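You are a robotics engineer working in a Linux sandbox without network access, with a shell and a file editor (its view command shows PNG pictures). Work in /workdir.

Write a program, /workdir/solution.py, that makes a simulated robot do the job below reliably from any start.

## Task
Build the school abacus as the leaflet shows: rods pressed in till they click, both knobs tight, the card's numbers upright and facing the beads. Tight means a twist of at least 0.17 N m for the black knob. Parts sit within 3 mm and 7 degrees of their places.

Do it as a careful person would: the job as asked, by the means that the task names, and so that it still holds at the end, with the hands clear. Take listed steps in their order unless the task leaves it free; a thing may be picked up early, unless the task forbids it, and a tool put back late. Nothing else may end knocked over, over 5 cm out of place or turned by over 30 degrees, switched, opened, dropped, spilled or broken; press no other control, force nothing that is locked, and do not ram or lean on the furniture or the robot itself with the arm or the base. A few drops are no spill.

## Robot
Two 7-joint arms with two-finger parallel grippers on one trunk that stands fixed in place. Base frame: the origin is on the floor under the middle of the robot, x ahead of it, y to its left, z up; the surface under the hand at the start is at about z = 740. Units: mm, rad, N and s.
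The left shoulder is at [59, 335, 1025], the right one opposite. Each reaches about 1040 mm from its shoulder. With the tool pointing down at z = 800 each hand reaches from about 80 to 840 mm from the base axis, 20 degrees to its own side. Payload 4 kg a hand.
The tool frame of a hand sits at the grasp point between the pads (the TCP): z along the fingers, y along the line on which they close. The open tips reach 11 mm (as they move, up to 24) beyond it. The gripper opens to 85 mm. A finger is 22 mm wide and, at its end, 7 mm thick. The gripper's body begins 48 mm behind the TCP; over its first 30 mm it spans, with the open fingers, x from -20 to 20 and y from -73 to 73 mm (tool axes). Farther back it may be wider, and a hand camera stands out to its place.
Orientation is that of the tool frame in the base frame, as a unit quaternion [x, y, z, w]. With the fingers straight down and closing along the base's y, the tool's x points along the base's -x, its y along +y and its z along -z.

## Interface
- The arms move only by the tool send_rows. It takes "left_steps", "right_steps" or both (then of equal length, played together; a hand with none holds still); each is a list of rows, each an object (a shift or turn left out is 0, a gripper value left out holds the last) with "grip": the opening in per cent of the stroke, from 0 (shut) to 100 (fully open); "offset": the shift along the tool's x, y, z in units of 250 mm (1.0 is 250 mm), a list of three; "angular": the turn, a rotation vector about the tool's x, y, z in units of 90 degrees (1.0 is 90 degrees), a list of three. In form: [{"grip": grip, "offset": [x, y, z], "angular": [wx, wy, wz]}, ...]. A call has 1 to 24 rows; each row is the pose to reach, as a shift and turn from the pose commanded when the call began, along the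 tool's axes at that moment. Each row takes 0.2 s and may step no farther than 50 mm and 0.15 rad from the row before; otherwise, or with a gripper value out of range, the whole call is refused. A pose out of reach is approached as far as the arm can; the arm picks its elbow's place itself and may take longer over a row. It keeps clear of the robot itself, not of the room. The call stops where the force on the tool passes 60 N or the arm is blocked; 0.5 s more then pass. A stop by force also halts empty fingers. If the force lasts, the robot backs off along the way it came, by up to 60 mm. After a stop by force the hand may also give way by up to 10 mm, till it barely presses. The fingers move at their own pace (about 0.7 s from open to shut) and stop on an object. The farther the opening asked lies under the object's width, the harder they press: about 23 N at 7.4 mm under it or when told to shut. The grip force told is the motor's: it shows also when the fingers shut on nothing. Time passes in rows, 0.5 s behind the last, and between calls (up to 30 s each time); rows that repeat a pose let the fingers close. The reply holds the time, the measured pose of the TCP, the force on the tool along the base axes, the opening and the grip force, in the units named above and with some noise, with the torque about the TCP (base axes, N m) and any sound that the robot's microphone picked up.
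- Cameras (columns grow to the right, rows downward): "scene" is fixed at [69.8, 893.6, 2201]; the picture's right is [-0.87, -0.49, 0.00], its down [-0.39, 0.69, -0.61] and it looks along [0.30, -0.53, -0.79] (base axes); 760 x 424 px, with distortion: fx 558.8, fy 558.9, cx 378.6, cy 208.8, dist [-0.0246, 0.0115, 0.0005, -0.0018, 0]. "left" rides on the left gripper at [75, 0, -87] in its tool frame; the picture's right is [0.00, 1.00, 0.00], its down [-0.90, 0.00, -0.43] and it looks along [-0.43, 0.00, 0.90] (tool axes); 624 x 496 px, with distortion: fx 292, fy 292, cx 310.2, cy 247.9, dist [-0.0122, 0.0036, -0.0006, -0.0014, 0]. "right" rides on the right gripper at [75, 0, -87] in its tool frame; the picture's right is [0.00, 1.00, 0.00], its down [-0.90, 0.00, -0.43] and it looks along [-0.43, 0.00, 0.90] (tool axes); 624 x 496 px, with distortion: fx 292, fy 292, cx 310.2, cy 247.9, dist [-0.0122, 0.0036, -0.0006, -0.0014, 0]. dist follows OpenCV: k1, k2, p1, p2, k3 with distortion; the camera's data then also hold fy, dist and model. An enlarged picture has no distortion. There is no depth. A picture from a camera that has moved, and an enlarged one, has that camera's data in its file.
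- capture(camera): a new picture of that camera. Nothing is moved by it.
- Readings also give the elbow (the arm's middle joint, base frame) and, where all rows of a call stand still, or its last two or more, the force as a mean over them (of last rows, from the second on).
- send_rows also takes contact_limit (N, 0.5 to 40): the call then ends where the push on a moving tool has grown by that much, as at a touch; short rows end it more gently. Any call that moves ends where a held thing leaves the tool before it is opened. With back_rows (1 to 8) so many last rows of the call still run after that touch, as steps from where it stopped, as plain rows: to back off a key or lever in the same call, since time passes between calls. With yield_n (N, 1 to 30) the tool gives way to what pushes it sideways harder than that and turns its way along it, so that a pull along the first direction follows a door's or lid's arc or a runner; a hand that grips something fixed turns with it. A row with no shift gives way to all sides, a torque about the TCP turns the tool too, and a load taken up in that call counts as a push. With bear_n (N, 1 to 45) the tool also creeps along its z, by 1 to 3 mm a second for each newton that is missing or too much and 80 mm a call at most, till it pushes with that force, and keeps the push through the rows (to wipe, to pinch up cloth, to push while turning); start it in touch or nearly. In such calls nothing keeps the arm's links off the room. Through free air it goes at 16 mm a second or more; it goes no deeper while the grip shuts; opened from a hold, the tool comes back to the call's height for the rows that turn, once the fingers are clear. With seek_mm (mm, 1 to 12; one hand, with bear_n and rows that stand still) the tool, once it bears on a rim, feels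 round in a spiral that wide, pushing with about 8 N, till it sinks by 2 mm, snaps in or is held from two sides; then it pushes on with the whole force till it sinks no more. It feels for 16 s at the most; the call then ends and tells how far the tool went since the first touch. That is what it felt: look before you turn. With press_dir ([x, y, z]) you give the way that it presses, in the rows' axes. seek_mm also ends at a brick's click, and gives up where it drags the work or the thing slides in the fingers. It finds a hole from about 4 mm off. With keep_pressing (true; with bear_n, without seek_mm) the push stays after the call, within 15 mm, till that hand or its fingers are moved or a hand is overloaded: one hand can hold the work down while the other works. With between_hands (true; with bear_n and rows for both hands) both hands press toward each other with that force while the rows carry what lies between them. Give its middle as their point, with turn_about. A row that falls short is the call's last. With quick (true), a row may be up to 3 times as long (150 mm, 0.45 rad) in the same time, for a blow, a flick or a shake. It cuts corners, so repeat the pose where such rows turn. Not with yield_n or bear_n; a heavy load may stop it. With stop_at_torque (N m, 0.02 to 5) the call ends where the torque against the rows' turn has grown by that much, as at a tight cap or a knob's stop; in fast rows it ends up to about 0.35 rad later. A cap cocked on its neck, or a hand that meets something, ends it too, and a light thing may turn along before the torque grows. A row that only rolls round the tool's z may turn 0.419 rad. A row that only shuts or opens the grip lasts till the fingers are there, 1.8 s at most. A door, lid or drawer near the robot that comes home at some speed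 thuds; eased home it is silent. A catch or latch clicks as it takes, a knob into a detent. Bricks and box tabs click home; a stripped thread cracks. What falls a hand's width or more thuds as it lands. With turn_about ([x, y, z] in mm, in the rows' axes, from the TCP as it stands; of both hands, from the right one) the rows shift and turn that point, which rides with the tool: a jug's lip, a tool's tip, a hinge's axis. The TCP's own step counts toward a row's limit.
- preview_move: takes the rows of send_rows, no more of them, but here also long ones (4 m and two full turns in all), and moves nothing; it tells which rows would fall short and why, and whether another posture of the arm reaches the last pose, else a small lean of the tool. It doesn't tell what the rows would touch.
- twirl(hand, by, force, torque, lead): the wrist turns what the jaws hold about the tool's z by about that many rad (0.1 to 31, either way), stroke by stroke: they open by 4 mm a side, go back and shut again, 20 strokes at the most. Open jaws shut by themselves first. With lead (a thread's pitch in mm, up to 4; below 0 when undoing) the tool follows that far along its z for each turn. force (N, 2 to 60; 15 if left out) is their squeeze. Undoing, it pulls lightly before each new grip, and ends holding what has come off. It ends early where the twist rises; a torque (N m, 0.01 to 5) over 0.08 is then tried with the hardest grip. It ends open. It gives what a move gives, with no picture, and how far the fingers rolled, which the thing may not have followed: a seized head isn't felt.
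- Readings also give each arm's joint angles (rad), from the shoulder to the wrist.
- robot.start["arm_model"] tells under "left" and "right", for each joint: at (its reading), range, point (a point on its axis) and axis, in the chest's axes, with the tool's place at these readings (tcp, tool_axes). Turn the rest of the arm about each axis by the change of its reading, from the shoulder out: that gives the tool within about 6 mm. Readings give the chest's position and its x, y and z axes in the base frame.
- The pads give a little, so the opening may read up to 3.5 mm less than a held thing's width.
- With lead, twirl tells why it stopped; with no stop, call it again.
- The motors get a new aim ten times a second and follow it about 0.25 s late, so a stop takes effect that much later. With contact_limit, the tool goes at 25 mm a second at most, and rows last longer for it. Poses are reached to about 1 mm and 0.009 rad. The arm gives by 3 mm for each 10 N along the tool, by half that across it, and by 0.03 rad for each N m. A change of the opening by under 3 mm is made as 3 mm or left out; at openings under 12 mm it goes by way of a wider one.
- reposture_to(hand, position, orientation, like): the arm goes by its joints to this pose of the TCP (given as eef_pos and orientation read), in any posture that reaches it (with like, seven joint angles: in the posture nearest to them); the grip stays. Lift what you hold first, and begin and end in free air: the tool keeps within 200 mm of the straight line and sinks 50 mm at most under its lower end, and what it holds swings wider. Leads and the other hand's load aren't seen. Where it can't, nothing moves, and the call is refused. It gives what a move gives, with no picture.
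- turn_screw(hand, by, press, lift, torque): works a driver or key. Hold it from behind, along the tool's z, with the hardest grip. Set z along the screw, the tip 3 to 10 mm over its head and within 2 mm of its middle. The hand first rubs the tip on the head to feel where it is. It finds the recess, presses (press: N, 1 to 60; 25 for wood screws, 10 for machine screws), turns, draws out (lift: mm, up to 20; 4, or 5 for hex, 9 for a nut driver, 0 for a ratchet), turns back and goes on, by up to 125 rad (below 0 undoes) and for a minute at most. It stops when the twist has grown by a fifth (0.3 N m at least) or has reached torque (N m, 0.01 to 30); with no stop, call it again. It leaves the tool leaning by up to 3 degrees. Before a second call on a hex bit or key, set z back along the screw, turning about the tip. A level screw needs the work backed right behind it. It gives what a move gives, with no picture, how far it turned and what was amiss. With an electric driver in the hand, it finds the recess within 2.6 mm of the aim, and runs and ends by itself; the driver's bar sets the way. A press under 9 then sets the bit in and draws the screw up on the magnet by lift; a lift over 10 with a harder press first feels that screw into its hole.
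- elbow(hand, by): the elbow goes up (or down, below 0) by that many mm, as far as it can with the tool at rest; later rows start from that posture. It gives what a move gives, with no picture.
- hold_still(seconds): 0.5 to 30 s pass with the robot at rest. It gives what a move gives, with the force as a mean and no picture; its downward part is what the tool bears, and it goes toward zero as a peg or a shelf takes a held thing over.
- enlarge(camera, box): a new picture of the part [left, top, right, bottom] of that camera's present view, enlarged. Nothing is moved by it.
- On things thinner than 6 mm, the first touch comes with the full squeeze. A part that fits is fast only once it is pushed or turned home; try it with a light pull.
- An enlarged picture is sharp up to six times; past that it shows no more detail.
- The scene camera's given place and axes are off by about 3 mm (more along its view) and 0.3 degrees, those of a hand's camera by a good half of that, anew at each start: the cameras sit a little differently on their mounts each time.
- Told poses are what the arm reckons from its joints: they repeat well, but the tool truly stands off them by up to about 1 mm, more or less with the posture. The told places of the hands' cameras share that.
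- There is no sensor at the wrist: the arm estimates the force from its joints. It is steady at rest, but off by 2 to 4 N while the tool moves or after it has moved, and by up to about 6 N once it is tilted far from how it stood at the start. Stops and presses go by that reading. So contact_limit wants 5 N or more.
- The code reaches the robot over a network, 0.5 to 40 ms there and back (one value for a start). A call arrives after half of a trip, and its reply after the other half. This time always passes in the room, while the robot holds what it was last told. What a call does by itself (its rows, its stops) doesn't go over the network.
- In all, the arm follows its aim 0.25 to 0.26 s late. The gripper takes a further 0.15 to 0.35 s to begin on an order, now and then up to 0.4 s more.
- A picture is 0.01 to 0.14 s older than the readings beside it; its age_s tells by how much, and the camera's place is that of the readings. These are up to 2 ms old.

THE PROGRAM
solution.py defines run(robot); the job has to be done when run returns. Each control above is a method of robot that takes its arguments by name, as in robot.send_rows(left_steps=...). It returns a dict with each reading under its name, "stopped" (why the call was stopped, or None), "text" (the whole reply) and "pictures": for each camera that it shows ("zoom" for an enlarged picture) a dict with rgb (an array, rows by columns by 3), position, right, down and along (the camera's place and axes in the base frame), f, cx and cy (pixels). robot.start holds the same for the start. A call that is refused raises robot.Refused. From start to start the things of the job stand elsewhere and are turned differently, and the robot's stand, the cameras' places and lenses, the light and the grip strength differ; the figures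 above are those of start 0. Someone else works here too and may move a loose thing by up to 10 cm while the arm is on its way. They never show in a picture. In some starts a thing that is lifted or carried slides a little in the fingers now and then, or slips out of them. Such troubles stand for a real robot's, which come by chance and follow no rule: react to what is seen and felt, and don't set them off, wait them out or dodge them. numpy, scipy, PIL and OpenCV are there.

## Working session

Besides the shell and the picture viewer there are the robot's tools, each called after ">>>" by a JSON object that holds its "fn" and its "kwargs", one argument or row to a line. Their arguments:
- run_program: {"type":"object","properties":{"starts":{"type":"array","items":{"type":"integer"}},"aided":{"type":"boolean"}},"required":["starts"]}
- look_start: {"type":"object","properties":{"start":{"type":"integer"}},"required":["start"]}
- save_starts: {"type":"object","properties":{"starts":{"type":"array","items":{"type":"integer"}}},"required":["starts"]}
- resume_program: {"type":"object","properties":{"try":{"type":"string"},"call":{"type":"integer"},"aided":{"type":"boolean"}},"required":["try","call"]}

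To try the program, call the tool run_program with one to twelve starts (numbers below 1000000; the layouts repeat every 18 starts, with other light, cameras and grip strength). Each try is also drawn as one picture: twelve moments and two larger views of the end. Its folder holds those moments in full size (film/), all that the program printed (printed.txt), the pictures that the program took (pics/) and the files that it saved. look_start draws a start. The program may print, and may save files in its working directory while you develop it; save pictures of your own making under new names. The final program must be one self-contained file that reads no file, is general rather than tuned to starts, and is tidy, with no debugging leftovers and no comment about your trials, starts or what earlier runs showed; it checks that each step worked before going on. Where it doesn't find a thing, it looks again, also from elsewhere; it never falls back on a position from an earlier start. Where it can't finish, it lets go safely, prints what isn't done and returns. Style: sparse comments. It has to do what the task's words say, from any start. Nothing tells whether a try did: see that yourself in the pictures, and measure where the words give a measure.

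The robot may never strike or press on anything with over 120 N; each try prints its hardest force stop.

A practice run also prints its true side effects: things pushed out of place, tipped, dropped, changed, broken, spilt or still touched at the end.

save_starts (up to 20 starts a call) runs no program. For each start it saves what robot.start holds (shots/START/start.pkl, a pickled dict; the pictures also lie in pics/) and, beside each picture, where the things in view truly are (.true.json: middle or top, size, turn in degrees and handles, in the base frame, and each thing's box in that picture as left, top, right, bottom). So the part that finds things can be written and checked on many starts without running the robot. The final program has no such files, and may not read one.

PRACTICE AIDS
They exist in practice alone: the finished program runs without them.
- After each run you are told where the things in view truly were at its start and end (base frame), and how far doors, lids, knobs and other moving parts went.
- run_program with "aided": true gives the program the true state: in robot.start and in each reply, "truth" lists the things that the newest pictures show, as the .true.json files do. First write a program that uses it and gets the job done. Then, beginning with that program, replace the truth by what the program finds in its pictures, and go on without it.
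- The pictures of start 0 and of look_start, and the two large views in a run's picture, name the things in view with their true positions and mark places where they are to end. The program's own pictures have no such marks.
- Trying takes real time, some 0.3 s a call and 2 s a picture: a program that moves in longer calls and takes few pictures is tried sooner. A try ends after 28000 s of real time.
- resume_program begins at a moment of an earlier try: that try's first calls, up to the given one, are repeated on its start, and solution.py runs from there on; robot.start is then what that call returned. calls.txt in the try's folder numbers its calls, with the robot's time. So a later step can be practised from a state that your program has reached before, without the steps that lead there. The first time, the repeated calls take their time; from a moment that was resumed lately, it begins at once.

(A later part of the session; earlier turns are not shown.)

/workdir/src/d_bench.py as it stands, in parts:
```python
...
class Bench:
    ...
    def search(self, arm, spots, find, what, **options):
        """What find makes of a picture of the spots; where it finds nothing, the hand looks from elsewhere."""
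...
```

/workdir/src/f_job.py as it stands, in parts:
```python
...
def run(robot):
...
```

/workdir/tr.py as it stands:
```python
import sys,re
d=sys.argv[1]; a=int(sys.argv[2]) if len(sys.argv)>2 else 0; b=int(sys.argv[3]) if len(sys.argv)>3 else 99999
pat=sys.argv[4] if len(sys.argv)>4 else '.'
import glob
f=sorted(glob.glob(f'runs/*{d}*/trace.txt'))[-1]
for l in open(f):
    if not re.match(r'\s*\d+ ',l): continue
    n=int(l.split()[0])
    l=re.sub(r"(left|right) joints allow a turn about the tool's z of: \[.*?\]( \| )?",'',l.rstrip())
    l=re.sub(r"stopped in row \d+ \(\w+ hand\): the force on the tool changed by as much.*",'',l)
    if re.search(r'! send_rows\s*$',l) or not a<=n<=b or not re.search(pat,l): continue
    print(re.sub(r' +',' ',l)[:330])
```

>>> {"fn": "run_program", "kwargs": {
  "starts": [73,74,75,76,78,79,80,81,84,86,87,88],
  "aided": false
}}

```text
start 73: the program ran to its end; ended at 280 s after 138 calls; force stops 0; side effects: none; picture: runs/023_start73/film.png
truly, at the start (base frame, mm): red bead middle [548.0, 156.0, 759.0], turned -8.0 degrees; red bead middle [781.0, 230.0, 747.0], turned -179.0 degrees; red bead middle [485.0, 365.0, 747.0], turned -101.0 degrees; yellow bead middle [599.0, 346.0, 747.0], turned 136.0 degrees; yellow bead middle [496.0, 175.0, 759.0], turned 156.0 degrees; green bead middle [731.0, 313.0, 759.0], turned -148.0 degrees; green bead middle [492.0, 292.0, 759.0], turned -46.0 degrees; green bead middle [650.0, 366.0, 747.0], turned -119.0 degrees; green bead middle [721.0, 63.0, 759.0], turned 87.0 degrees; blue bead middle [720.0, -68.0, 759.0], turned -62.0 degrees; blue bead middle [690.0, 154.0, 759.0], turned -23.0 degrees; top rail middle [510.0, -60.0, 765.0],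 turned -90.0 degrees; number card middle [693.0, -330.0, 814.0], turned -90.0 degrees; steel rod middle [517.0, -261.0, 798.0], turned -90.0 degrees; steel rod middle [517.0, -307.0, 798.0], turned -90.0 degrees; steel rod middle [517.0, -354.0, 798.0], turned -90.0 degrees
truly, at the end (base frame, mm): red bead middle [548.0, 156.0, 759.0], turned -8.0 degrees; red bead middle [781.0, 230.0, 747.0], turned -179.0 degrees; yellow bead middle [599.0, 346.0, 747.0], turned 136.0 degrees; yellow bead middle [496.0, 175.0, 759.0], turned 156.0 degrees; green bead middle [731.0, 313.0, 759.0], turned -148.0 degrees; green bead middle [492.0, 292.0, 759.0], turned -46.0 degrees; green bead middle [650.0, 366.0, 747.0], turned -119.0 degrees; green bead middle [721.0, 63.0, 759.0], turned 87.0 degrees; blue bead middle [720.0, -68.0, 759.0], turned -62.0 degrees; blue bead middle [690.0, 154.0, 759.0], turned -23.0 degrees; top rail middle [510.0, -60.0, 765.0], turned -90.0 degrees; number card middle [695.0, -330.0, 814.0], turned -90.0 degrees; steel rod middle [603.0, 11.0, 807.0], turned -87.0 degrees; steel rod middle [603.0, -37.0, 807.0], turned -84.0 degrees; steel rod middle [603.0, -85.0, 807.0], turned -90.0 degrees; steel rod middle [600.0, -130.0, 807.0], turned -75.0 degrees
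pressing in the blue column's rod: the rod has not clicked
pressing in the blue column's rod: the rod has not clicked
pressing in the blue column's rod: the rod has not clicked
pressing in the blue column's rod: the rod has not clicked
pressing in the blue column's rod: the rod has not clicked
pressing in the blue column's rod: the rod has not clicked
pressing in the blue column's rod: the rod has not clicked
pressing in the blue column's rod: the rod has not clicked
Not done: pressing in the blue column's rod; pressing in the green column's rod; pressing in the yellow column's rod; pressing in the red column's rod; threading red bead 1; threading red bead 2; threading red bead 3; threading yellow bead 1; threading yellow bead 2; threading green bead 1; threading green bead 2; threading green bead 3; threading green bead 4; threading blue bead 1; threading blue bead 2; fitting the top rail; tightening the right knob; tightening the left knob; standing the card in its slot
real 694 sim 279.8 calls 138

start 74: the program ran to its end; ended at 1141 s after 419 calls; force stops 0; side effects: none; picture: runs/023_start74/film.png
truly, at the start (base frame, mm): red bead middle [664.0, 239.0, 747.0], turned -116.0 degrees; red bead middle [627.0, 408.0, 759.0], turned 25.0 degrees; red bead middle [515.0, 487.0, 747.0], turned 7.0 degrees; yellow bead middle [386.0, 329.0, 759.0], turned 150.0 degrees; yellow bead middle [578.0, 490.0, 747.0], turned -120.0 degrees; green bead middle [627.0, 495.0, 747.0], turned -166.0 degrees; green bead middle [348.0, 126.0, 747.0], turned 18.0 degrees; green bead middle [623.0, 102.0, 759.0], turned 69.0 degrees; green bead middle [614.0, 238.0, 759.0], turned 6.0 degrees; blue bead middle [607.0, 173.0, 759.0], turned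 -44.0 degrees; blue bead middle [545.0, 263.0, 759.0], turned -22.0 degrees; top rail middle [410.0, 90.0, 765.0], turned -90.0 degrees; number card middle [593.0, -180.0, 814.0], turned -90.0 degrees; steel rod middle [417.0, -111.0, 798.0], turned -90.0 degrees; steel rod middle [417.0, -157.0, 798.0], turned -90.0 degrees; steel rod middle [417.0, -204.0, 798.0], turned -90.0 degrees
truly, at the end (base frame, mm): red bead middle [501.0, 163.0, 809.0], turned -52.0 degrees; red bead middle [501.0, 163.0, 781.0], turned 27.0 degrees; red bead middle [501.0, 162.0, 795.0], turned 23.0 degrees; yellow bead middle [501.0, 115.0, 781.0], turned 139.0 degrees; yellow bead middle [501.0, 115.0, 795.0], turned -112.0 degrees; green bead middle [501.0, 67.0, 809.0], turned -160.0 degrees; green bead middle [502.0, 67.0, 823.0], turned 21.0 degrees; green bead middle [501.0, 67.0, 781.0], turned 75.0 degrees; green bead middle [502.0, 67.0, 795.0], turned 4.0 degrees; blue bead middle [501.0, 20.0, 795.0], turned -52.0 degrees; blue bead middle [501.0, 19.0, 781.0], turned -25.0 degrees; top rail middle [501.0, 92.0, 850.0], turned -90.0 degrees; number card middle [536.0, 91.0, 822.0], turned -90.0 degrees; steel rod middle [501.0, 163.0, 806.0], turned -90.0 degrees; steel rod middle [501.0, 115.0, 806.0], turned -90.0 degrees; steel rod middle [501.0, 67.0, 806.0], turned -90.0 degrees
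real 3115 sim 1141.4 calls 419

start 75: the program ran to its end; ended at 1461 s after 552 calls; force stops 0; side effects: none; picture: runs/023_start75/film.png
truly, at the start (base frame, mm): red bead middle [710.0, 96.0, 759.0], turned -39.0 degrees; red bead middle [799.0, 235.0, 747.0], turned -123.0 degrees; red bead middle [461.0, 163.0, 753.0], turned 77.0 degrees; yellow bead middle [631.0, 155.0, 759.0], turned -88.0 degrees; yellow bead middle [640.0, 294.0, 759.0], turned -170.0 degrees; green bead middle [770.0, 298.0, 747.0], turned -101.0 degrees; green bead middle [678.0, 246.0, 759.0], turned 87.0 degrees; green bead middle [524.0, 290.0, 759.0], turned 143.0 degrees; green bead middle [477.0, 394.0, 747.0], turned 162.0 degrees; blue bead middle [601.0, 384.0, 747.0], turned 59.0 degrees; blue bead middle [694.0, 302.0, 759.0], turned 17.0 degrees; top rail middle [510.0, -10.0, 765.0], turned -90.0 degrees; number card middle [693.0, -280.0, 814.0], turned -90.0 degrees; steel rod middle [517.0, -211.0, 798.0], turned -90.0 degrees; steel rod middle [517.0, -257.0, 798.0], turned -90.0 degrees; steel rod middle [517.0, -304.0, 798.0], turned -90.0 degrees
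truly, at the end (base frame, mm): red bead middle [602.0, 62.0, 781.0], turned -46.0 degrees; red bead middle [603.0, 62.0, 795.0], turned 160.0 degrees; red bead middle [603.0, 63.0, 809.0], turned 113.0 degrees; yellow bead middle [603.0, 14.0, 795.0], turned -100.0 degrees; yellow bead middle [602.0, 15.0, 781.0], turned -168.0 degrees; green bead middle [603.0, -33.0, 823.0], turned -100.0 degrees; green bead middle [603.0, -34.0, 809.0], turned 81.0 degrees; green bead middle [602.0, -33.0, 781.0], turned 144.0 degrees; green bead middle [602.0, -33.0, 795.0], turned 158.0 degrees; blue bead middle [602.0, -81.0, 795.0], turned 68.0 degrees; blue bead middle [601.0, -82.0, 781.0], turned 135.0 degrees; top rail middle [603.0, -10.0, 850.0], turned -90.0 degrees; number card middle [637.0, -10.0, 822.0], turned -90.0 degrees; steel rod middle [602.0, 62.0, 806.0], turned -90.0 degrees; steel rod middle [602.0, 14.0, 806.0], turned -76.0 degrees; steel rod middle [602.0, -34.0, 806.0], turned -90.0 degrees
threading green bead 2: the part is no longer where it was
threading blue bead 1: the part has turned in the fingers
threading blue bead 1: the part has slipped out of the fingers
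real 3475 sim 1460.8 calls 552

start 76: the program ran to its end; ended at 1329 s after 516 calls; force stops 0; side effects: none; picture: runs/023_start76/film.png
truly, at the start (base frame, mm): red bead middle [456.0, 233.0, 753.0], turned 77.0 degrees; red bead middle [779.0, 383.0, 747.0], turned -178.0 degrees; red bead middle [453.0, 478.0, 747.0], turned 68.0 degrees; yellow bead middle [701.0, 66.0, 759.0], turned 171.0 degrees; yellow bead middle [694.0, 188.0, 759.0], turned 83.0 degrees; green bead middle [732.0, 395.0, 759.0], turned 32.0 degrees; green bead middle [454.0, 121.0, 747.0], turned 28.0 degrees; green bead middle [584.0, 374.0, 759.0], turned -80.0 degrees; green bead middle [696.0, 464.0, 759.0], turned -54.0 degrees; blue bead middle [648.0, 383.0, 759.0], turned -96.0 degrees; blue bead middle [451.0, 315.0, 747.0], turned -56.0 degrees; top rail middle [510.0, 90.0, 765.0], turned -90.0 degrees; number card middle [693.0, -180.0, 814.0], turned -90.0 degrees; steel rod middle [517.0, -111.0, 798.0], turned -90.0 degrees; steel rod middle [517.0, -157.0, 798.0], turned -90.0 degrees; steel rod middle [517.0, -204.0, 798.0], turned -90.0 degrees
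truly, at the end (base frame, mm): red bead middle [601.0, 162.0, 795.0], turned -9.0 degrees; red bead middle [601.0, 162.0, 809.0], turned 113.0 degrees; red bead middle [600.0, 162.0, 781.0], turned 74.0 degrees; yellow bead middle [601.0, 114.0, 795.0], turned 176.0 degrees; yellow bead middle [600.0, 114.0, 781.0], turned 79.0 degrees; green bead middle [600.0, 66.0, 795.0], turned 21.0 degrees; green bead middle [601.0, 66.0, 809.0], turned -8.0 degrees; green bead middle [600.0, 66.0, 781.0], turned -76.0 degrees; green bead middle [601.0, 66.0, 823.0], turned -49.0 degrees; blue bead middle [601.0, 18.0, 781.0], turned -94.0 degrees; blue bead middle [601.0, 18.0, 795.0], turned -102.0 degrees; top rail middle [601.0, 90.0, 850.0], turned -90.0 degrees; number card middle [637.0, 91.0, 822.0], turned -90.0 degrees; steel rod middle [601.0, 162.0, 806.0], turned -105.0 degrees; steel rod middle [601.0, 114.0, 806.0], turned -92.0 degrees; steel rod middle [601.0, 66.0, 806.0], turned -81.0 degrees
the part has slipped out of the fingers
fitting the top rail: the rail does not lie on its posts
real 3301 sim 1329.1 calls 516

start 78: the program ran to its end; ended at 1492 s after 618 calls; force stops 0; side effects: none; picture: runs/023_start78/film.png
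truly, at the start (base frame, mm): red bead middle [606.0, 497.0, 759.0], turned 81.0 degrees; red bead middle [771.0, 492.0, 747.0], turned -155.0 degrees; red bead middle [527.0, 558.0, 747.0], turned 63.0 degrees; yellow bead middle [448.0, 466.0, 747.0], turned 68.0 degrees; yellow bead middle [733.0, 117.0, 759.0], turned -175.0 degrees; green bead middle [768.0, 363.0, 747.0], turned -169.0 degrees; green bead middle [708.0, 481.0, 759.0], turned 11.0 degrees; green bead middle [737.0, 216.0, 759.0], turned -162.0 degrees; green bead middle [458.0, 367.0, 753.0], turned -77.0 degrees; blue bead middle [459.0, 326.0, 752.0], turned -40.0 degrees; blue bead middle [654.0, 374.0, 759.0], turned 96.0 degrees; top rail middle [510.0, 140.0, 765.0], turned -90.0 degrees; number card middle [693.0, -130.0, 814.0], turned -90.0 degrees; steel rod middle [517.0, -61.0, 798.0], turned -90.0 degrees; steel rod middle [517.0, -107.0, 798.0], turned -90.0 degrees; steel rod middle [517.0, -154.0, 798.0], turned -90.0 degrees
truly, at the end (base frame, mm): red bead middle [603.0, 213.0, 781.0], turned 76.0 degrees; red bead middle [602.0, 213.0, 809.0], turned 114.0 degrees; red bead middle [603.0, 213.0, 795.0], turned 65.0 degrees; yellow bead middle [603.0, 165.0, 781.0], turned 29.0 degrees; yellow bead middle [602.0, 166.0, 795.0], turned 179.0 degrees; green bead middle [603.0, 117.0, 809.0], turned -151.0 degrees; green bead middle [603.0, 117.0, 781.0], turned 7.0 degrees; green bead middle [603.0, 117.0, 795.0], turned -161.0 degrees; green bead middle [603.0, 117.0, 823.0], turned 29.0 degrees; blue bead middle [602.0, 68.0, 795.0], turned 29.0 degrees; blue bead middle [602.0, 69.0, 781.0], turned 97.0 degrees; top rail middle [602.0, 141.0, 850.0], turned -91.0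 degrees; number card middle [637.0, 140.0, 822.0], turned -90.0 degrees; steel rod middle [602.0, 213.0, 806.0], turned -91.0 degrees; steel rod middle [602.0, 165.0, 806.0], turned -84.0 degrees; steel rod middle [602.0, 117.0, 806.0], turned -88.0 degrees
tightening the left knob: the part has slipped out of the fingers
real 3979 sim 1491.8 calls 618

start 79: the program ran to its end; ended at 1204 s after 456 calls; force stops 0; side effects: none; picture: runs/023_start79/film.png
truly, at the start (base frame, mm): red bead middle [590.0, 489.0, 747.0], turned -120.0 degrees; red bead middle [766.0, 309.0, 747.0], turned 118.0 degrees; red bead middle [452.0, 258.0, 747.0], turned 110.0 degrees; yellow bead middle [634.0, 331.0, 759.0], turned 12.0 degrees; yellow bead middle [664.0, 483.0, 753.0], turned 12.0 degrees; green bead middle [805.0, 395.0, 747.0], turned 142.0 degrees; green bead middle [662.0, 280.0, 759.0], turned -31.0 degrees; green bead middle [506.0, 395.0, 759.0], turned 113.0 degrees; green bead middle [450.0, 457.0, 747.0], turned -21.0 degrees; blue bead middle [731.0, 49.0, 759.0], turned 98.0 degrees; blue bead middle [687.0, 369.0, 759.0], turned 159.0 degrees; top rail middle [510.0, 90.0, 765.0], turned -90.0 degrees; number card middle [693.0, -180.0, 814.0], turned -90.0 degrees; steel rod middle [516.0, -111.0, 798.0], turned -90.0 degrees; steel rod middle [516.0, -157.0, 798.0], turned -90.0 degrees; steel rod middle [516.0, -204.0, 798.0], turned -90.0 degrees
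truly, at the end (base frame, mm): red bead middle [601.0, 161.0, 781.0], turned -107.0 degrees; red bead middle [601.0, 162.0, 809.0], turned 56.0 degrees; red bead middle [601.0, 161.0, 795.0], turned 69.0 degrees; yellow bead middle [600.0, 113.0, 781.0], turned 20.0 degrees; yellow bead middle [601.0, 113.0, 795.0], turned -63.0 degrees; green bead middle [601.0, 66.0, 823.0], turned 161.0 degrees; green bead middle [600.0, 65.0, 781.0], turned -39.0 degrees; green bead middle [600.0, 66.0, 795.0], turned 120.0 degrees; green bead middle [601.0, 65.0, 809.0], turned -48.0 degrees; blue bead middle [601.0, 17.0, 795.0], turned 81.0 degrees; blue bead middle [601.0, 18.0, 781.0], turned 164.0 degrees; top rail middle [602.0, 89.0, 850.0], turned -90.0 degrees; number card middle [637.0, 89.0, 822.0], turned -90.0 degrees; steel rod middle [601.0, 161.0, 806.0], turned -90.0 degrees; steel rod middle [601.0, 113.0, 806.0], turned -90.0 degrees; steel rod middle [601.0, 65.0, 806.0], turned -90.0 degrees
threading red bead 3: the part is no longer where it was
real 3187 sim 1204.4 calls 456

start 80: the program ran to its end; ended at 1159 s after 422 calls; force stops 0; side effects: none; picture: runs/023_start80/film.png
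truly, at the start (base frame, mm): red bead middle [403.0, 22.0, 747.0], turned 143.0 degrees; red bead middle [726.0, 124.0, 747.0], turned 30.0 degrees; red bead middle [492.0, 338.0, 747.0], turned 62.0 degrees; yellow bead middle [518.0, 288.0, 759.0], turned -149.0 degrees; yellow bead middle [439.0, 208.0, 759.0], turned -14.0 degrees; green bead middle [738.0, 218.0, 747.0], turned -133.0 degrees; green bead middle [436.0, 357.0, 747.0], turned 53.0 degrees; green bead middle [648.0, 292.0, 759.0], turned -101.0 degrees; green bead middle [587.0, 355.0, 747.0], turned -111.0 degrees; blue bead middle [409.0, 290.0, 752.0], turned 107.0 degrees; blue bead middle [643.0, 134.0, 759.0], turned -57.0 degrees; top rail middle [460.0, -60.0, 765.0], turned -90.0 degrees; number card middle [643.0, -330.0, 814.0], turned -90.0 degrees; steel rod middle [467.0, -261.0, 798.0], turned -90.0 degrees; steel rod middle [467.0, -307.0, 798.0], turned -90.0 degrees; steel rod middle [467.0, -354.0, 798.0], turned -90.0 degrees
truly, at the end (base frame, mm): red bead middle [552.0, 12.0, 781.0], turned -147.0 degrees; red bead middle [551.0, 13.0, 809.0], turned 81.0 degrees; red bead middle [551.0, 12.0, 795.0], turned 81.0 degrees; yellow bead middle [552.0, -35.0, 781.0], turned -141.0 degrees; yellow bead middle [552.0, -36.0, 795.0], turned -37.0 degrees; green bead middle [552.0, -83.0, 823.0], turned -103.0 degrees; green bead middle [553.0, -83.0, 781.0], turned 53.0 degrees; green bead middle [552.0, -83.0, 809.0], turned -92.0 degrees; green bead middle [552.0, -83.0, 795.0], turned -105.0 degrees; blue bead middle [553.0, -131.0, 795.0], turned 117.0 degrees; blue bead middle [553.0, -131.0, 781.0], turned -50.0 degrees; top rail middle [552.0, -59.0, 850.0],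 turned -90.0 degrees; number card middle [587.0, -59.0, 822.0], turned -90.0 degrees; steel rod middle [552.0, 13.0, 806.0], turned -90.0 degrees; steel rod middle [552.0, -35.0, 806.0], turned -90.0 degrees; steel rod middle [552.0, -83.0, 806.0], turned -90.0 degrees
real 3053 sim 1159.1 calls 422

start 81: the program ran to its end; ended at 1455 s after 561 calls; force stops 0; side effects: none; picture: runs/023_start81/film.png
truly, at the start (base frame, mm): red bead middle [672.0, 79.0, 759.0], turned 95.0 degrees; red bead middle [665.0, 145.0, 759.0], turned -90.0 degrees; red bead middle [548.0, 333.0, 753.0], turned -4.0 degrees; yellow bead middle [675.0, 8.0, 759.0], turned 32.0 degrees; yellow bead middle [611.0, 365.0, 747.0], turned -2.0 degrees; green bead middle [715.0, 251.0, 747.0], turned 136.0 degrees; green bead middle [402.0, 260.0, 747.0], turned -52.0 degrees; green bead middle [412.0, 91.0, 753.0], turned 143.0 degrees; green bead middle [620.0, 118.0, 759.0], turned 6.0 degrees; blue bead middle [620.0, 218.0, 759.0], turned 64.0 degrees; blue bead middle [433.0, 318.0, 759.0], turned 158.0 degrees; top rail middle [460.0, -60.0, 765.0], turned -90.0 degrees; number card middle [643.0, -330.0, 814.0], turned -90.0 degrees; steel rod middle [466.0, -261.0, 798.0], turned -90.0 degrees; steel rod middle [466.0, -307.0, 798.0], turned -90.0 degrees; steel rod middle [466.0, -354.0, 798.0], turned -90.0 degrees
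truly, at the end (base frame, mm): red bead middle [553.0, 12.0, 795.0], turned 93.0 degrees; red bead middle [552.0, 11.0, 781.0], turned -90.0 degrees; red bead middle [553.0, 11.0, 809.0], turned -8.0 degrees; yellow bead middle [553.0, -37.0, 795.0], turned 32.0 degrees; yellow bead middle [553.0, -37.0, 781.0], turned 14.0 degrees; green bead middle [552.0, -85.0, 809.0], turned -179.0 degrees; green bead middle [552.0, -84.0, 795.0], turned -94.0 degrees; green bead middle [553.0, -85.0, 823.0], turned -173.0 degrees; green bead middle [552.0, -84.0, 781.0], turned 9.0 degrees; blue bead middle [552.0, -132.0, 781.0], turned 68.0 degrees; blue bead middle [552.0, -132.0, 795.0], turned 165.0 degrees; top rail middle [553.0, -61.0, 850.0], turned -90.0 degrees; number card middle [587.0, -60.0, 822.0], turned -90.0 degrees; steel rod middle [553.0, 12.0, 806.0], turned -91.0 degrees; steel rod middle [553.0, -36.0, 806.0], turned -75.0 degrees; steel rod middle [553.0, -84.0, 806.0], turned -105.0 degrees
pressing in the green column's rod: the rod has not clicked
real 3494 sim 1454.7 calls 561

start 84: the program ran to its end; ended at 1206 s after 458 calls; force stops 0; side effects: none; picture: runs/023_start84/film.png
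truly, at the start (base frame, mm): red bead middle [707.0, 263.0, 759.0], turned 39.0 degrees; red bead middle [720.0, 323.0, 759.0], turned -132.0 degrees; red bead middle [589.0, 348.0, 759.0], turned 121.0 degrees; yellow bead middle [520.0, 254.0, 759.0], turned 76.0 degrees; yellow bead middle [668.0, 357.0, 759.0], turned -46.0 degrees; green bead middle [772.0, 349.0, 747.0], turned 83.0 degrees; green bead middle [497.0, 498.0, 747.0], turned 124.0 degrees; green bead middle [599.0, 402.0, 759.0], turned 57.0 degrees; green bead middle [458.0, 275.0, 752.0], turned 4.0 degrees; blue bead middle [703.0, 160.0, 759.0], turned -109.0 degrees; blue bead middle [621.0, 504.0, 747.0], turned -46.0 degrees; top rail middle [510.0, 90.0, 765.0], turned -90.0 degrees; number card middle [693.0, -180.0, 814.0], turned -90.0 degrees; steel rod middle [516.0, -111.0, 798.0], turned -90.0 degrees; steel rod middle [516.0, -157.0, 798.0], turned -90.0 degrees; steel rod middle [516.0, -204.0, 798.0], turned -90.0 degrees
truly, at the end (base frame, mm): red bead middle [602.0, 163.0, 781.0], turned 44.0 degrees; red bead middle [602.0, 163.0, 809.0], turned -120.0 degrees; red bead middle [602.0, 163.0, 795.0], turned 123.0 degrees; yellow bead middle [601.0, 115.0, 781.0], turned 78.0 degrees; yellow bead middle [602.0, 115.0, 795.0], turned -40.0 degrees; green bead middle [601.0, 67.0, 823.0], turned 81.0 degrees; green bead middle [602.0, 67.0, 795.0], turned 120.0 degrees; green bead middle [601.0, 68.0, 781.0], turned 57.0 degrees; green bead middle [601.0, 67.0, 809.0], turned -102.0 degrees; blue bead middle [602.0, 19.0, 795.0], turned -122.0 degrees; blue bead middle [601.0, 19.0, 781.0], turned -55.0 degrees; top rail middle [601.0, 90.0, 850.0], turned -90.0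 degrees; number card middle [637.0, 92.0, 822.0], turned -90.0 degrees; steel rod middle [601.0, 163.0, 806.0], turned -91.0 degrees; steel rod middle [601.0, 115.0, 806.0], turned -76.0 degrees; steel rod middle [601.0, 67.0, 806.0], turned -89.0 degrees
real 3161 sim 1206.4 calls 458

start 86: the program ran to its end; ended at 1231 s after 450 calls; force stops 0; side effects: none; picture: runs/023_start86/film.png
truly, at the start (base frame, mm): red bead middle [741.0, 300.0, 759.0], turned -54.0 degrees; red bead middle [839.0, 382.0, 747.0], turned 44.0 degrees; red bead middle [535.0, 367.0, 759.0], turned 88.0 degrees; yellow bead middle [504.0, 92.0, 753.0], turned 101.0 degrees; green bead middle [772.0, 404.0, 759.0], turned -93.0 degrees; green bead middle [808.0, 162.0, 753.0], turned -76.0 degrees; green bead middle [733.0, 227.0, 759.0], turned -53.0 degrees; green bead middle [814.0, 215.0, 747.0], turned 151.0 degrees; blue bead middle [777.0, 105.0, 759.0], turned -118.0 degrees; blue bead middle [560.0, 469.0, 759.0], turned 108.0 degrees; top rail middle [560.0, 90.0, 765.0], turned -90.0 degrees; number card middle [743.0, -180.0, 814.0], turned -90.0 degrees; steel rod middle [566.0, -111.0, 798.0], turned -90.0 degrees; steel rod middle [566.0, -157.0, 798.0], turned -90.0 degrees; steel rod middle [566.0, -204.0, 798.0], turned -90.0 degrees; steel rod middle [566.0, -251.0, 798.0], turned -90.0 degrees
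truly, at the end (base frame, mm): red bead middle [651.0, 161.0, 795.0], turned -56.0 degrees; red bead middle [651.0, 161.0, 809.0], turned -49.0 degrees; red bead middle [651.0, 161.0, 781.0], turned 71.0 degrees; yellow bead middle [651.0, 113.0, 795.0], turned -7.0 degrees; yellow bead middle [652.0, 113.0, 781.0], turned -94.0 degrees; green bead middle [651.0, 66.0, 795.0], turned -112.0 degrees; green bead middle [651.0, 66.0, 823.0], turned -60.0 degrees; green bead middle [651.0, 66.0, 781.0], turned -78.0 degrees; green bead middle [651.0, 66.0, 809.0], turned 97.0 degrees; blue bead middle [651.0, 18.0, 781.0], turned -170.0 degrees; blue bead middle [651.0, 18.0, 795.0], turned 110.0 degrees; top rail middle [652.0, 91.0, 850.0], turned -90.0 degrees; number card middle [687.0, 90.0, 822.0], turned -90.0 degrees; steel rod middle [652.0, 162.0, 806.0], turned -82.0 degrees; steel rod middle [652.0, 114.0, 806.0], turned -85.0 degrees; steel rod middle [652.0, 66.0, 806.0], turned -136.0 degrees
real 3280 sim 1230.5 calls 450

start 87: the program ran to its end; ended at 1217 s after 449 calls; force stops 0; side effects: none; picture: runs/023_start87/film.png
truly, at the start (base frame, mm): red bead middle [549.0, 511.0, 747.0], turned 131.0 degrees; red bead middle [770.0, 259.0, 759.0], turned -141.0 degrees; red bead middle [649.0, 458.0, 759.0], turned 97.0 degrees; yellow bead middle [796.0, 72.0, 759.0], turned -148.0 degrees; yellow bead middle [608.0, 286.0, 759.0], turned 27.0 degrees; green bead middle [783.0, 337.0, 759.0], turned 96.0 degrees; green bead middle [635.0, 381.0, 759.0], turned 81.0 degrees; green bead middle [507.0, 297.0, 751.0], turned 55.0 degrees; green bead middle [712.0, 366.0, 759.0], turned -56.0 degrees; blue bead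 middle [760.0, 119.0, 759.0], turned -89.0 degrees; blue bead middle [719.0, 442.0, 759.0], turned -132.0 degrees; top rail middle [560.0, 90.0, 765.0], turned -90.0 degrees; number card middle [743.0, -180.0, 814.0], turned -90.0 degrees; steel rod middle [566.0, -111.0, 798.0], turned -90.0 degrees; steel rod middle [566.0, -157.0, 798.0], turned -90.0 degrees; steel rod middle [566.0, -204.0, 798.0], turned -90.0 degrees
truly, at the end (base frame, mm): red bead middle [652.0, 162.0, 795.0], turned 139.0 degrees; red bead middle [652.0, 162.0, 809.0], turned -92.0 degrees; red bead middle [652.0, 163.0, 781.0], turned 98.0 degrees; yellow bead middle [652.0, 114.0, 795.0], turned 142.0 degrees; yellow bead middle [652.0, 114.0, 781.0], turned -17.0 degrees; green bead middle [652.0, 66.0, 823.0], turned 98.0 degrees; green bead middle [652.0, 67.0, 781.0], turned 89.0 degrees; green bead middle [651.0, 66.0, 809.0], turned 100.0 degrees; green bead middle [652.0, 67.0, 795.0], turned -21.0 degrees; blue bead middle [651.0, 18.0, 795.0], turned -129.0 degrees; blue bead middle [651.0, 18.0, 781.0], turned -134.0 degrees; top rail middle [652.0, 89.0, 850.0], turned -90.0 degrees; number card middle [686.0, 91.0, 822.0], turned -90.0 degrees; steel rod middle [652.0, 162.0, 806.0], turned -91.0 degrees; steel rod middle [652.0, 114.0, 806.0], turned -90.0 degrees; steel rod middle [652.0, 66.0, 806.0], turned -136.0 degrees
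threading green bead 4: the part is no longer where it was
real 3480 sim 1216.7 calls 449

start 88: the program ran to its end; ended at 1259 s after 461 calls; force stops 0; side effects: none; picture: runs/023_start88/film.png
truly, at the start (base frame, mm): red bead middle [819.0, -42.0, 747.0], turned 4.0 degrees; red bead middle [827.0, 262.0, 747.0], turned 91.0 degrees; red bead middle [506.0, -47.0, 747.0], turned -169.0 degrees; yellow bead middle [583.0, 349.0, 747.0], turned 98.0 degrees; yellow bead middle [522.0, 353.0, 747.0], turned 135.0 degrees; green bead middle [781.0, 125.0, 759.0], turned -40.0 degrees; green bead middle [750.0, 45.0, 759.0], turned 121.0 degrees; green bead middle [579.0, 295.0, 759.0], turned -115.0 degrees; green bead middle [506.0, 225.0, 747.0], turned -94.0 degrees; blue bead middle [634.0, 114.0, 759.0], turned 8.0 degrees; blue bead middle [730.0, 132.0, 759.0], turned -158.0 degrees; top rail middle [560.0, -60.0, 765.0], turned -90.0 degrees; number card middle [743.0, -330.0, 814.0], turned -90.0 degrees; steel rod middle [567.0, -261.0, 798.0], turned -90.0 degrees; steel rod middle [567.0, -307.0, 798.0], turned -90.0 degrees; steel rod middle [567.0, -354.0, 798.0], turned -90.0 degrees
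truly, at the end (base frame, mm): red bead middle [652.0, 12.0, 809.0], turned 78.0 degrees; red bead middle [652.0, 12.0, 795.0], turned 5.0 degrees; red bead middle [651.0, 12.0, 781.0], turned -118.0 degrees; yellow bead middle [651.0, -36.0, 781.0], turned 115.0 degrees; yellow bead middle [651.0, -36.0, 795.0], turned 143.0 degrees; green bead middle [651.0, -84.0, 809.0], turned -51.0 degrees; green bead middle [651.0, -84.0, 795.0], turned 88.0 degrees; green bead middle [651.0, -84.0, 781.0], turned -167.0 degrees; green bead middle [651.0, -84.0, 823.0], turned -127.0 degrees; blue bead middle [651.0, -132.0, 781.0], turned 12.0 degrees; blue bead middle [651.0, -132.0, 795.0], turned 139.0 degrees; top rail middle [650.0, -60.0, 850.0], turned -90.0 degrees; number card middle [687.0, -59.0, 822.0], turned -90.0 degrees; steel rod middle [651.0, 12.0, 806.0], turned -120.0 degrees; steel rod middle [651.0, -36.0, 806.0], turned -90.0 degrees; steel rod middle [651.0, -84.0, 806.0], turned -90.0 degrees
real 3244 sim 1258.8 calls 461
```

```bash
cd /workdir; python tr.py 023_start73 50 140 | cut -c1-260 | head -50; grep -n "" runs/023_start73/trace.txt | grep -A12 "pressing in the blue" | cut -c1-330 | head -16
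```

```text
 52 106 lower = (0.3 23.9 43.6) z817.7 (asked 816.1) F[0.3 1.3 3.3] gap6.1
 52 106 feel_in = (0.3 23.9 43.6)
 53 108 grip = 17 -> 16.8 at (-0.0 23.7 41.3) F[ 1.8 2.3 -0.4]
 54 108 attempt standing the green column's rod . green
 56 112 orient = right [602.32 -59.16 774.1 ] 0.21
 57 116 take G[r c0.0 (-87.0 -293.1 36.0) y90 l0 hold[0. 0. 0.] gap26] . 34 26
 59 121 grip = 0 -> 6.1 at (-87.9 -292.9 36.2) F[0.7 0.2 0.1]
 60 122 carry (45.0 -150.0 70.0) y90 l0 40.00
 61 126 carry (-0.0 -24.0 70.0) y90 l0 40.00
 62 128 feel_in 832.10 13 .
 65 137 lower = (0.1 -23.4 45.5) z819.6 (asked 816.1) F[-1.9 -0.6 4.8] gap6.1
 65 137 feel_in = (0.1 -23.4 45.5)
 66 139 grip = 17 -> 16.8 at (-0.0 -23.4 45.5) F[-0.6 -0.1 0.2]
 67 140 attempt standing the blue column's rod . blue
 69 144 orient = right [602.43 -59.2 774.1 ] 0.29
 70 148 take G[r c0.0 (-87.5 -339.7 36.0) y90 l0 hold[0. 0. 0.] gap26] . 34 26
 72 152 grip = 0 -> 6.1 at (-88.1 -339.1 35.8) F[-1.2 1.6 0.8]
 73 154 carry (45.0 -150.0 70.0) y90 l0 40.00
 74 158 carry (-0.0 -72.0 70.0) y90 l0 40.00
 75 160 feel_in 832.10 13 .
 79 170 lower = (-0.1 -72.1 44.9) z819.0 (asked 816.1) F[-1.4 -0.2 6.1] gap6.1
 79 170 feel_in = (-0.1 -72.1 44.9)
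 80 172 grip = 17 -> 16.8 at (-0.2 -72.1 45.0) F[ 0.3 -0.1 0.8]
 81 173 attempt pressing in the blue column's rod . blue
 83 175 orient = right [602.22 -59.33 774.1 ] 0.23
 88 186 put_back
 90 188 orient = right [602.75 -59.17 774.1 ] 0.28
 95 198 put_back
 97 202 orient = right [602.63 -58.95 774.1 ] 0.30
 102 212 put_back
 104 214 orient = right [602.8 -58.84 774.1 ] 0.27
 109 226 put_back
 111 228 orient = right [602.56 -58.76 774.1 ] 0.29
 116 238 put_back
 118 240 orient = right [602.86 -59.73 774.1 ] 0.23
 123 251 put_back
 125 253 orient = right [602.78 -59.75 774.1 ] 0.19
 130 263 put_back
 132 265 orient = right [602.88 -59.94 774.1 ] 0.20
 137 276 put_back
 137 276 XX attempt Trouble("pressing in the blue column's rod did not come off")
113:  81   173  attempt pressing in the blue column's rod . blue
114:  82   175     ! send_rows right joints allow a turn about the tool's z of: [5.061, -2.269]
115:  83   175   orient = right [602.22 -59.33 774.1 ] 0.23
116:  84   177     ! send_rows right joints allow a turn about the tool's z of: [4.189, -3.142]
117:  85   180     ! send_rows right joints allow a turn about the tool's z of: [4.189, -3.142] | stopped in row 11 (right hand): the force on the tool changed by as much as was asked; the commanded pose now lies on the row's line, as far along as the tool got
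118:  86   181     ! send_rows right joints allow a turn about the tool's z of: [4.189, -3.142]
119:  87   185     ! send_rows right joints allow a turn about the tool's z of: [4.189, -3.142] | stopped in row 17 (right hand): the force on the tool changed by as much as was asked; the commanded pose now lies on the row's line, as far along as the tool got
120:  88   186     ! send_rows right joints allow a turn about the tool's z of: [4.189, -3.142]
121:  88   186   put_back
122:  89   188     ! send_rows right joints allow a turn about the tool's z of: [4.189, -3.491]
123:  90   188   orient = right [602.75 -59.17 774.1 ] 0.28
124:  91   190     ! send_rows right joints allow a turn about the tool's z of: [4.189, -3.142]
125:  92   193     ! send_rows right joints allow a turn about the tool's z of: [4.189, -3.142] | stopped in row 11 (right hand): the force on the tool changed by as much as was asked; the commanded pose now lies on the row's line, as far along as the tool got
--
178: 137   276   XX attempt Trouble("pressing in the blue column's rod did not come off")
179: 138   280    ! send_rows right joints allow a turn about the tool's z of: [4.712, -1.571]
```

```bash
cd /workdir && ls runs/023_start74 runs/023_start74/film; grep -h "twirl" runs/023_start*/trace.txt | sed -e 's/^ *[0-9]* *[0-9]* *//' | cut -c1-330 | sed -e 's/[0-9]\+\.[0-9]*/N/g' -e 's/[0-9]\+/N/g' | sort | uniq -c | sort -rn | head
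```

```text
runs/023_start74:
calls.txt
film
film.png
joints.pkl
log.pkl
pics
printed.txt
solution.py
trace.txt

runs/023_start74/film:
00_0s.png
01_38s.png
02_75s.png
03_101s.png
04_148s.png
05_216s.png
06_311s.png
07_435s.png
08_602s.png
09_774s.png
10_969s.png
11_1141s.png
     44 ! twirl fingers rolled: N | strokes: N
     22 ! twirl fingers rolled: N | strokes: N | stopped: the twist at the wrist rose to the torque asked for
```

View /workdir/runs/023_start76/film.png

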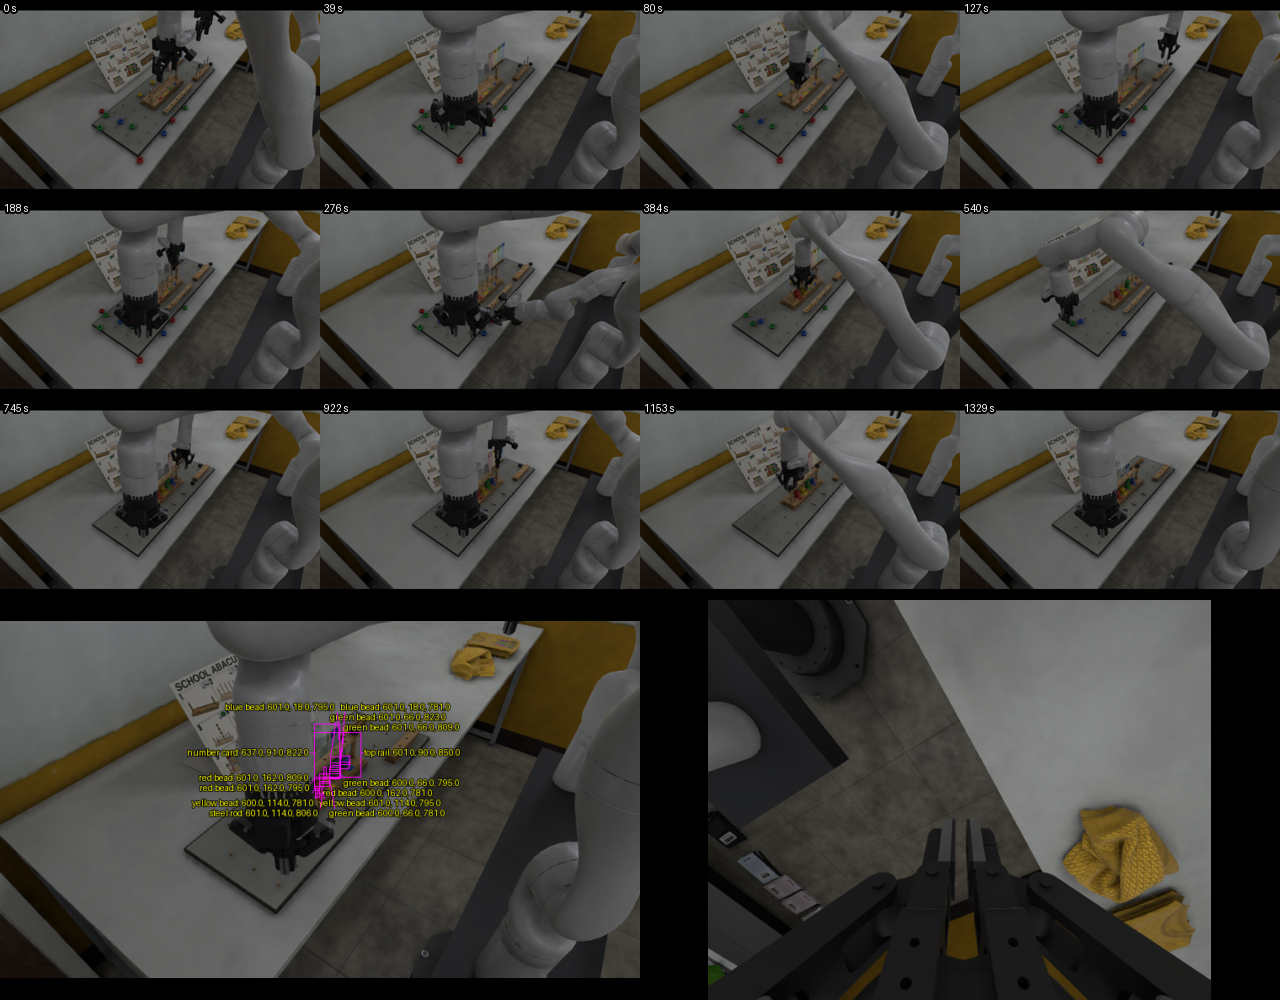

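```bash
cd /workdir && python - <<'E'
import re,subprocess
def seg(d,pat,before,after):
    L=subprocess.run(['python','tr.py',d],capture_output=True,text=True).stdout.split('\n')
    for i,l in enumerate(L):
        if re.search(pat,l): print('---',d); print('\n'.join(x[:200] for x in L[max(0,i-before):i+after])); break
seg('023_start76','XX',6,26)
seg('023_start75','XX.*turned',6,12)
seg('023_start78','XX.*slipped',6,6)
E
grep -c untangle runs/023_start*/trace.txt; grep -h "REFUSED\|out of reach" runs/023_start*/trace.txt | cut -c1-250
```

```text
--- 023_start76
 318 624 orient = left [602.18 90.06 774. ] 0.10
 320 626 find_rail pic320 -> K(-91.9 0.1 -4.0) 0.04
 321 630 take G[l c0.0 (-91.9 0.1 5.0) y-90 l0 hold[ 0. 0. 14.] gap40] . 20
 323 633 grip = 0 -> 22.0 at (-92.3 0.2 4.9) F[ 0.6 -1.4 0.9]
 324 634 carry (0.0 0.0 122.0) y-90 l0 15
 325 635 ! send_rows stopped in row 4 (left hand): the held thing left the tool; the commanded pose is now the measured one
 325 635 XX carry Dropped('the part has slipped out of the fingers')
 326 636 grip = 40 -> 40.0 at (-92.0 0.0 114.6) F[ 0.9 -1.7 -0.9]
 329 641 lower = (2.7 2.1 111.4) z885.4 (asked 886.0) F[ 0.4 -1.7 1.8] gap0.0
 330 644 lower = (2.9 1.9 99.0) z873.0 (asked 873.0) F[ 1.3 -1.6 0.6] gap0.0
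 331 644 feel_height = -6.00
 331 644 put_back
 333 646 orient = left [602.13 89.73 774. ] 0.08
 335 649 find_rail pic335 -> K(-92.1 0.4 -4.0) 3.10
 336 653 take G[l c0.0 (-92.1 0.4 5.0) y-87 l0 hold[ 0. 0. 14.] gap40] . 20
 338 656 grip = 0 -> 22.0 at (-92.3 0.2 5.0) F[ 0.8 -1.5 1.3]
 339 657 carry (0.0 0.0 122.0) y-90 l0 15
 340 659 feel_in 884.00 20 .
 343 666 lower = (-0.1 -0.3 90.1) z864.1 (asked 861.0) F[-0.3 -0.2 6.7] gap22.0
 343 666 feel_in = (-0.1 -0.3 90.1)
 344 668 grip = 33 -> 32.8 at (-0.2 -0.3 90.0) F[ 0.8 -0.8 1.4]
 347 672 lower = (2.9 2.3 112.1) z886.1 (asked 886.0) F[ 0.5 -1.9 1.1] gap0.0
 349 676 lower = (2.8 1.6 104.8) z878.8 (asked 873.0) F[ 0.6 -1.4 2.1] gap0.0
 350 676 feel_height = -0.20
 350 676 attempt tightening the right knob . -118.00
 350 676 survey -160 200
 352 679 survey 60 200
 354 681 survey 60 -200
 357 687 survey -160 -200
 359 689 survey_table = knob(134.0 -234.0 -20.0) knob(132.0 -260.0 -20.0) knob(-86.0 -412.0 -20.0) knob(-42.0 -334.0 -20.0)
 359 689 inspect r knob(-86.0 -412.0 -20.0)
 365 697 fit_thing pic361 -> knob(-85.3 -415.7 -25.0) t180/-180
--- 023_start75
 304 633 track pic304 -> . 0.59 d=[-1.6 0.8 0. ]
 304 633 take G[l c0.1 (93.6 311.0 2.3) y-105 l0 hold[ 0. 0. 17.3] gap38] . 25
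 306 637 grip = 0 -> 25.5 at (93.8 310.9 2.3) F[-1.2 0.3 -0.2]
 307 638 carry (-0.0 -72.0 115.3) y-105 l0
 308 642 feel_in 875.81 14 .
 311 648 lower = (0.2 -72.3 98.5) z872.0 (asked 858.8) F[-0.2 0.7 1.5] gap21.2
 311 648 XX feel_in Trouble('the part has turned in the fingers')
 311 648 put_back
 311 648 carry (93.6 311.0 17.1) y-105 l0 0.00
 313 654 lower = (94.4 311.4 2.8) z776.3 (asked 775.7) F[-0.8 -0.9 -0.3] gap21.2
 314 655 grip = 38 -> 38.0 at (94.4 311.4 2.8) F[-0.9 -0.9 -0.3]
 318 664 count_beads pic318 -> 0
 318 664 survey -160 200
 321 671 survey 60 200
 323 674 survey 60 -200
 326 681 survey -160 -200
 328 684 survey_table = blue(-1.4 391.3 -20.3) blue(102.6 313.3 -20.3) knob(132.0 -246.0 -20.0) knob(130.0 -224.0 -20.0) knob(40.0 -232.0 -20.0) knob(-120.0 -360.0 -20.0)
 328 684 inspect l blue(102.6 313.3 -20.3)
--- 023_start78
 469 1039 plan_relay = P[c3.6 G[r c1.7 (49.1 -339.2 4.8) y-0 l20 hold[-0.5 0. 18.7] gap33] above (-105.7 8.5 28.2) y15 l20 sink 20]
 471 1047 track pic471 -> . 0.45 d=[ 0.9 -0.9 0. ]
 471 1047 take G[r c1.7 (49.1 -339.2 4.8) y-0 l20 hold[-0.5 0. 18.7] gap33] . 25
 473 1050 grip = 0 -> 24.3 at (49.5 -338.1 4.9) F[ 2.1 -0.3 0.1]
 474 1052 carry (-105.7 8.5 28.2) y15 l20
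 475 1054 ! send_rows heard: thud | stopped in row 8 (right hand): the held thing left the tool; the commanded pose is now the measured one
 475 1054 XX carry Dropped('the part has slipped out of the fingers')
 475 1054 put_back
 476 1056 grip = 33 -> 32.9 at (-4.4 -218.6 120.8) F[1.6 0.9 0. ]
 477 1057 survey -160 200
 480 1064 survey 60 200
 482 1066 survey 60 -200
runs/023_start73/trace.txt:0
runs/023_start74/trace.txt:0
runs/023_start75/trace.txt:2
runs/023_start76/trace.txt:2
runs/023_start78/trace.txt:0
runs/023_start79/trace.txt:2
runs/023_start80/trace.txt:0
runs/023_start81/trace.txt:1
runs/023_start84/trace.txt:0
runs/023_start86/trace.txt:0
runs/023_start87/trace.txt:0
runs/023_start88/trace.txt:4
```

```bash
cd /workdir && for d in runs/023_start*; do echo -n "${d:14} "; grep -h "twirl\|feel_height\|find_card" $d/trace.txt | sed -e 's/.*fingers rolled: \([0-9.]*\).*/\1/' -e 's/.*feel_height = /h/' -e 's/.*find_card pic[0-9]* -> /|/' | tr '\n' ' '; echo; done; python - <<'E'
import cv2,glob,numpy as np
ims=[]
for d in sorted(glob.glob('runs/023_start*'))[1:]:
    f=sorted(glob.glob(d+'/film/11_*.png'))[0]; ims.append(cv2.imread(f))
print(ims[0].shape)
ims=[(255*(i/255/np.percentile(i/255,98)).clip(0,1)**0.8).astype(np.uint8) for i in ims]+[0*ims[0]]
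M=np.vstack([np.hstack(ims[i:i+3]) for i in range(0,12,3)]); cv2.imwrite('tmp/a.png',M if M.shape[1]<2000 else cv2.resize(M,None,fx=1920/M.shape[1],fy=1920/M.shape[1],interpolation=cv2.INTER_AREA))
E
```

```text
73 
74 h0.23 15.708 15.708 6.51 h-0.29 16.581 15.708 5.358 h0.03 |K(96.7 -271.0 90.2) 0.18  |K(33.0 -0.4 98.5) 0.14  
75 h0.24 15.533 15.708 6.301 h0.04 16.057 15.708 6.301 h-0.01 |K(96.7 -270.2 90.2) 0.08  |K(32.6 0.4 98.8) 0.05  
76 h-6.00 h-0.20 15.359 12.566 9.652 h-0.16 16.232 12.566 8.866 h-0.40 |K(96.6 -269.7 90.6) 0.06  |K(33.2 1.2 98.8) 0.07  
78 h-0.09 15.882 12.741 9.442 h-0.49 16.406 15.533 5.864 h-0.39 |K(96.6 -270.3 89.9) -0.01  |K(43.7 -0.7 98.4) -0.07  |K(43.7 -0.7 98.5) -0.07  |K(43.6 -0.8 98.2) -0.09  |K(43.8 -0.9 98.0) -0.08  |K(33.2 -0.9 98.5) -0.06  
79 h-0.64 15.359 15.708 6.51 h-0.63 16.232 12.566 8.744 h-0.94 |K(97.5 -269.1 90.3) -0.11  |K(33.6 -0.5 98.8) -0.14  
80 h0.01 15.708 15.708 5.864 h-0.03 15.359 12.566 9.652 h0.17 |K(96.1 -271.4 90.3) -0.08  |K(33.1 0.4 98.6) 0.13  
81 h0.04 15.708 15.708 6.493 h-0.26 15.359 12.392 10.105 h-0.06 |K(95.8 -270.6 90.7) 0.03  |K(43.3 0.5 98.5) -0.10  |K(32.6 0.4 99.0) -0.10  
84 h0.65 15.359 15.708 6.51 h-0.59 16.232 12.566 8.762 h0.25 |K(97.2 -270.9 90.4) 0.08  |K(33.7 0.7 98.8) 0.06  
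86 h-0.29 15.184 12.566 10.42 h-0.10 16.057 15.708 6.283 h-0.49 |K(98.1 -269.3 90.4) -0.01  |K(33.3 0.8 99.4) -0.24  
87 h-0.83 15.184 12.566 9.652 h0.64 16.057 12.566 9.006 h-0.63 |K(100.2 -269.7 90.5) -0.33  |K(44.2 1.1 98.2) -0.56  |K(33.6 1.1 98.5) -0.48  
88 h-2.01 15.359 15.708 6.51 h-1.81 15.708 15.882 5.864 h-0.91 |K(97.6 -269.5 89.5) -0.19  |K(43.4 0.6 97.7) -0.08  |K(22.9 0.3 97.6) -0.06  |K(33.2 0.5 97.7) -0.10  
(400, 640, 3)
```

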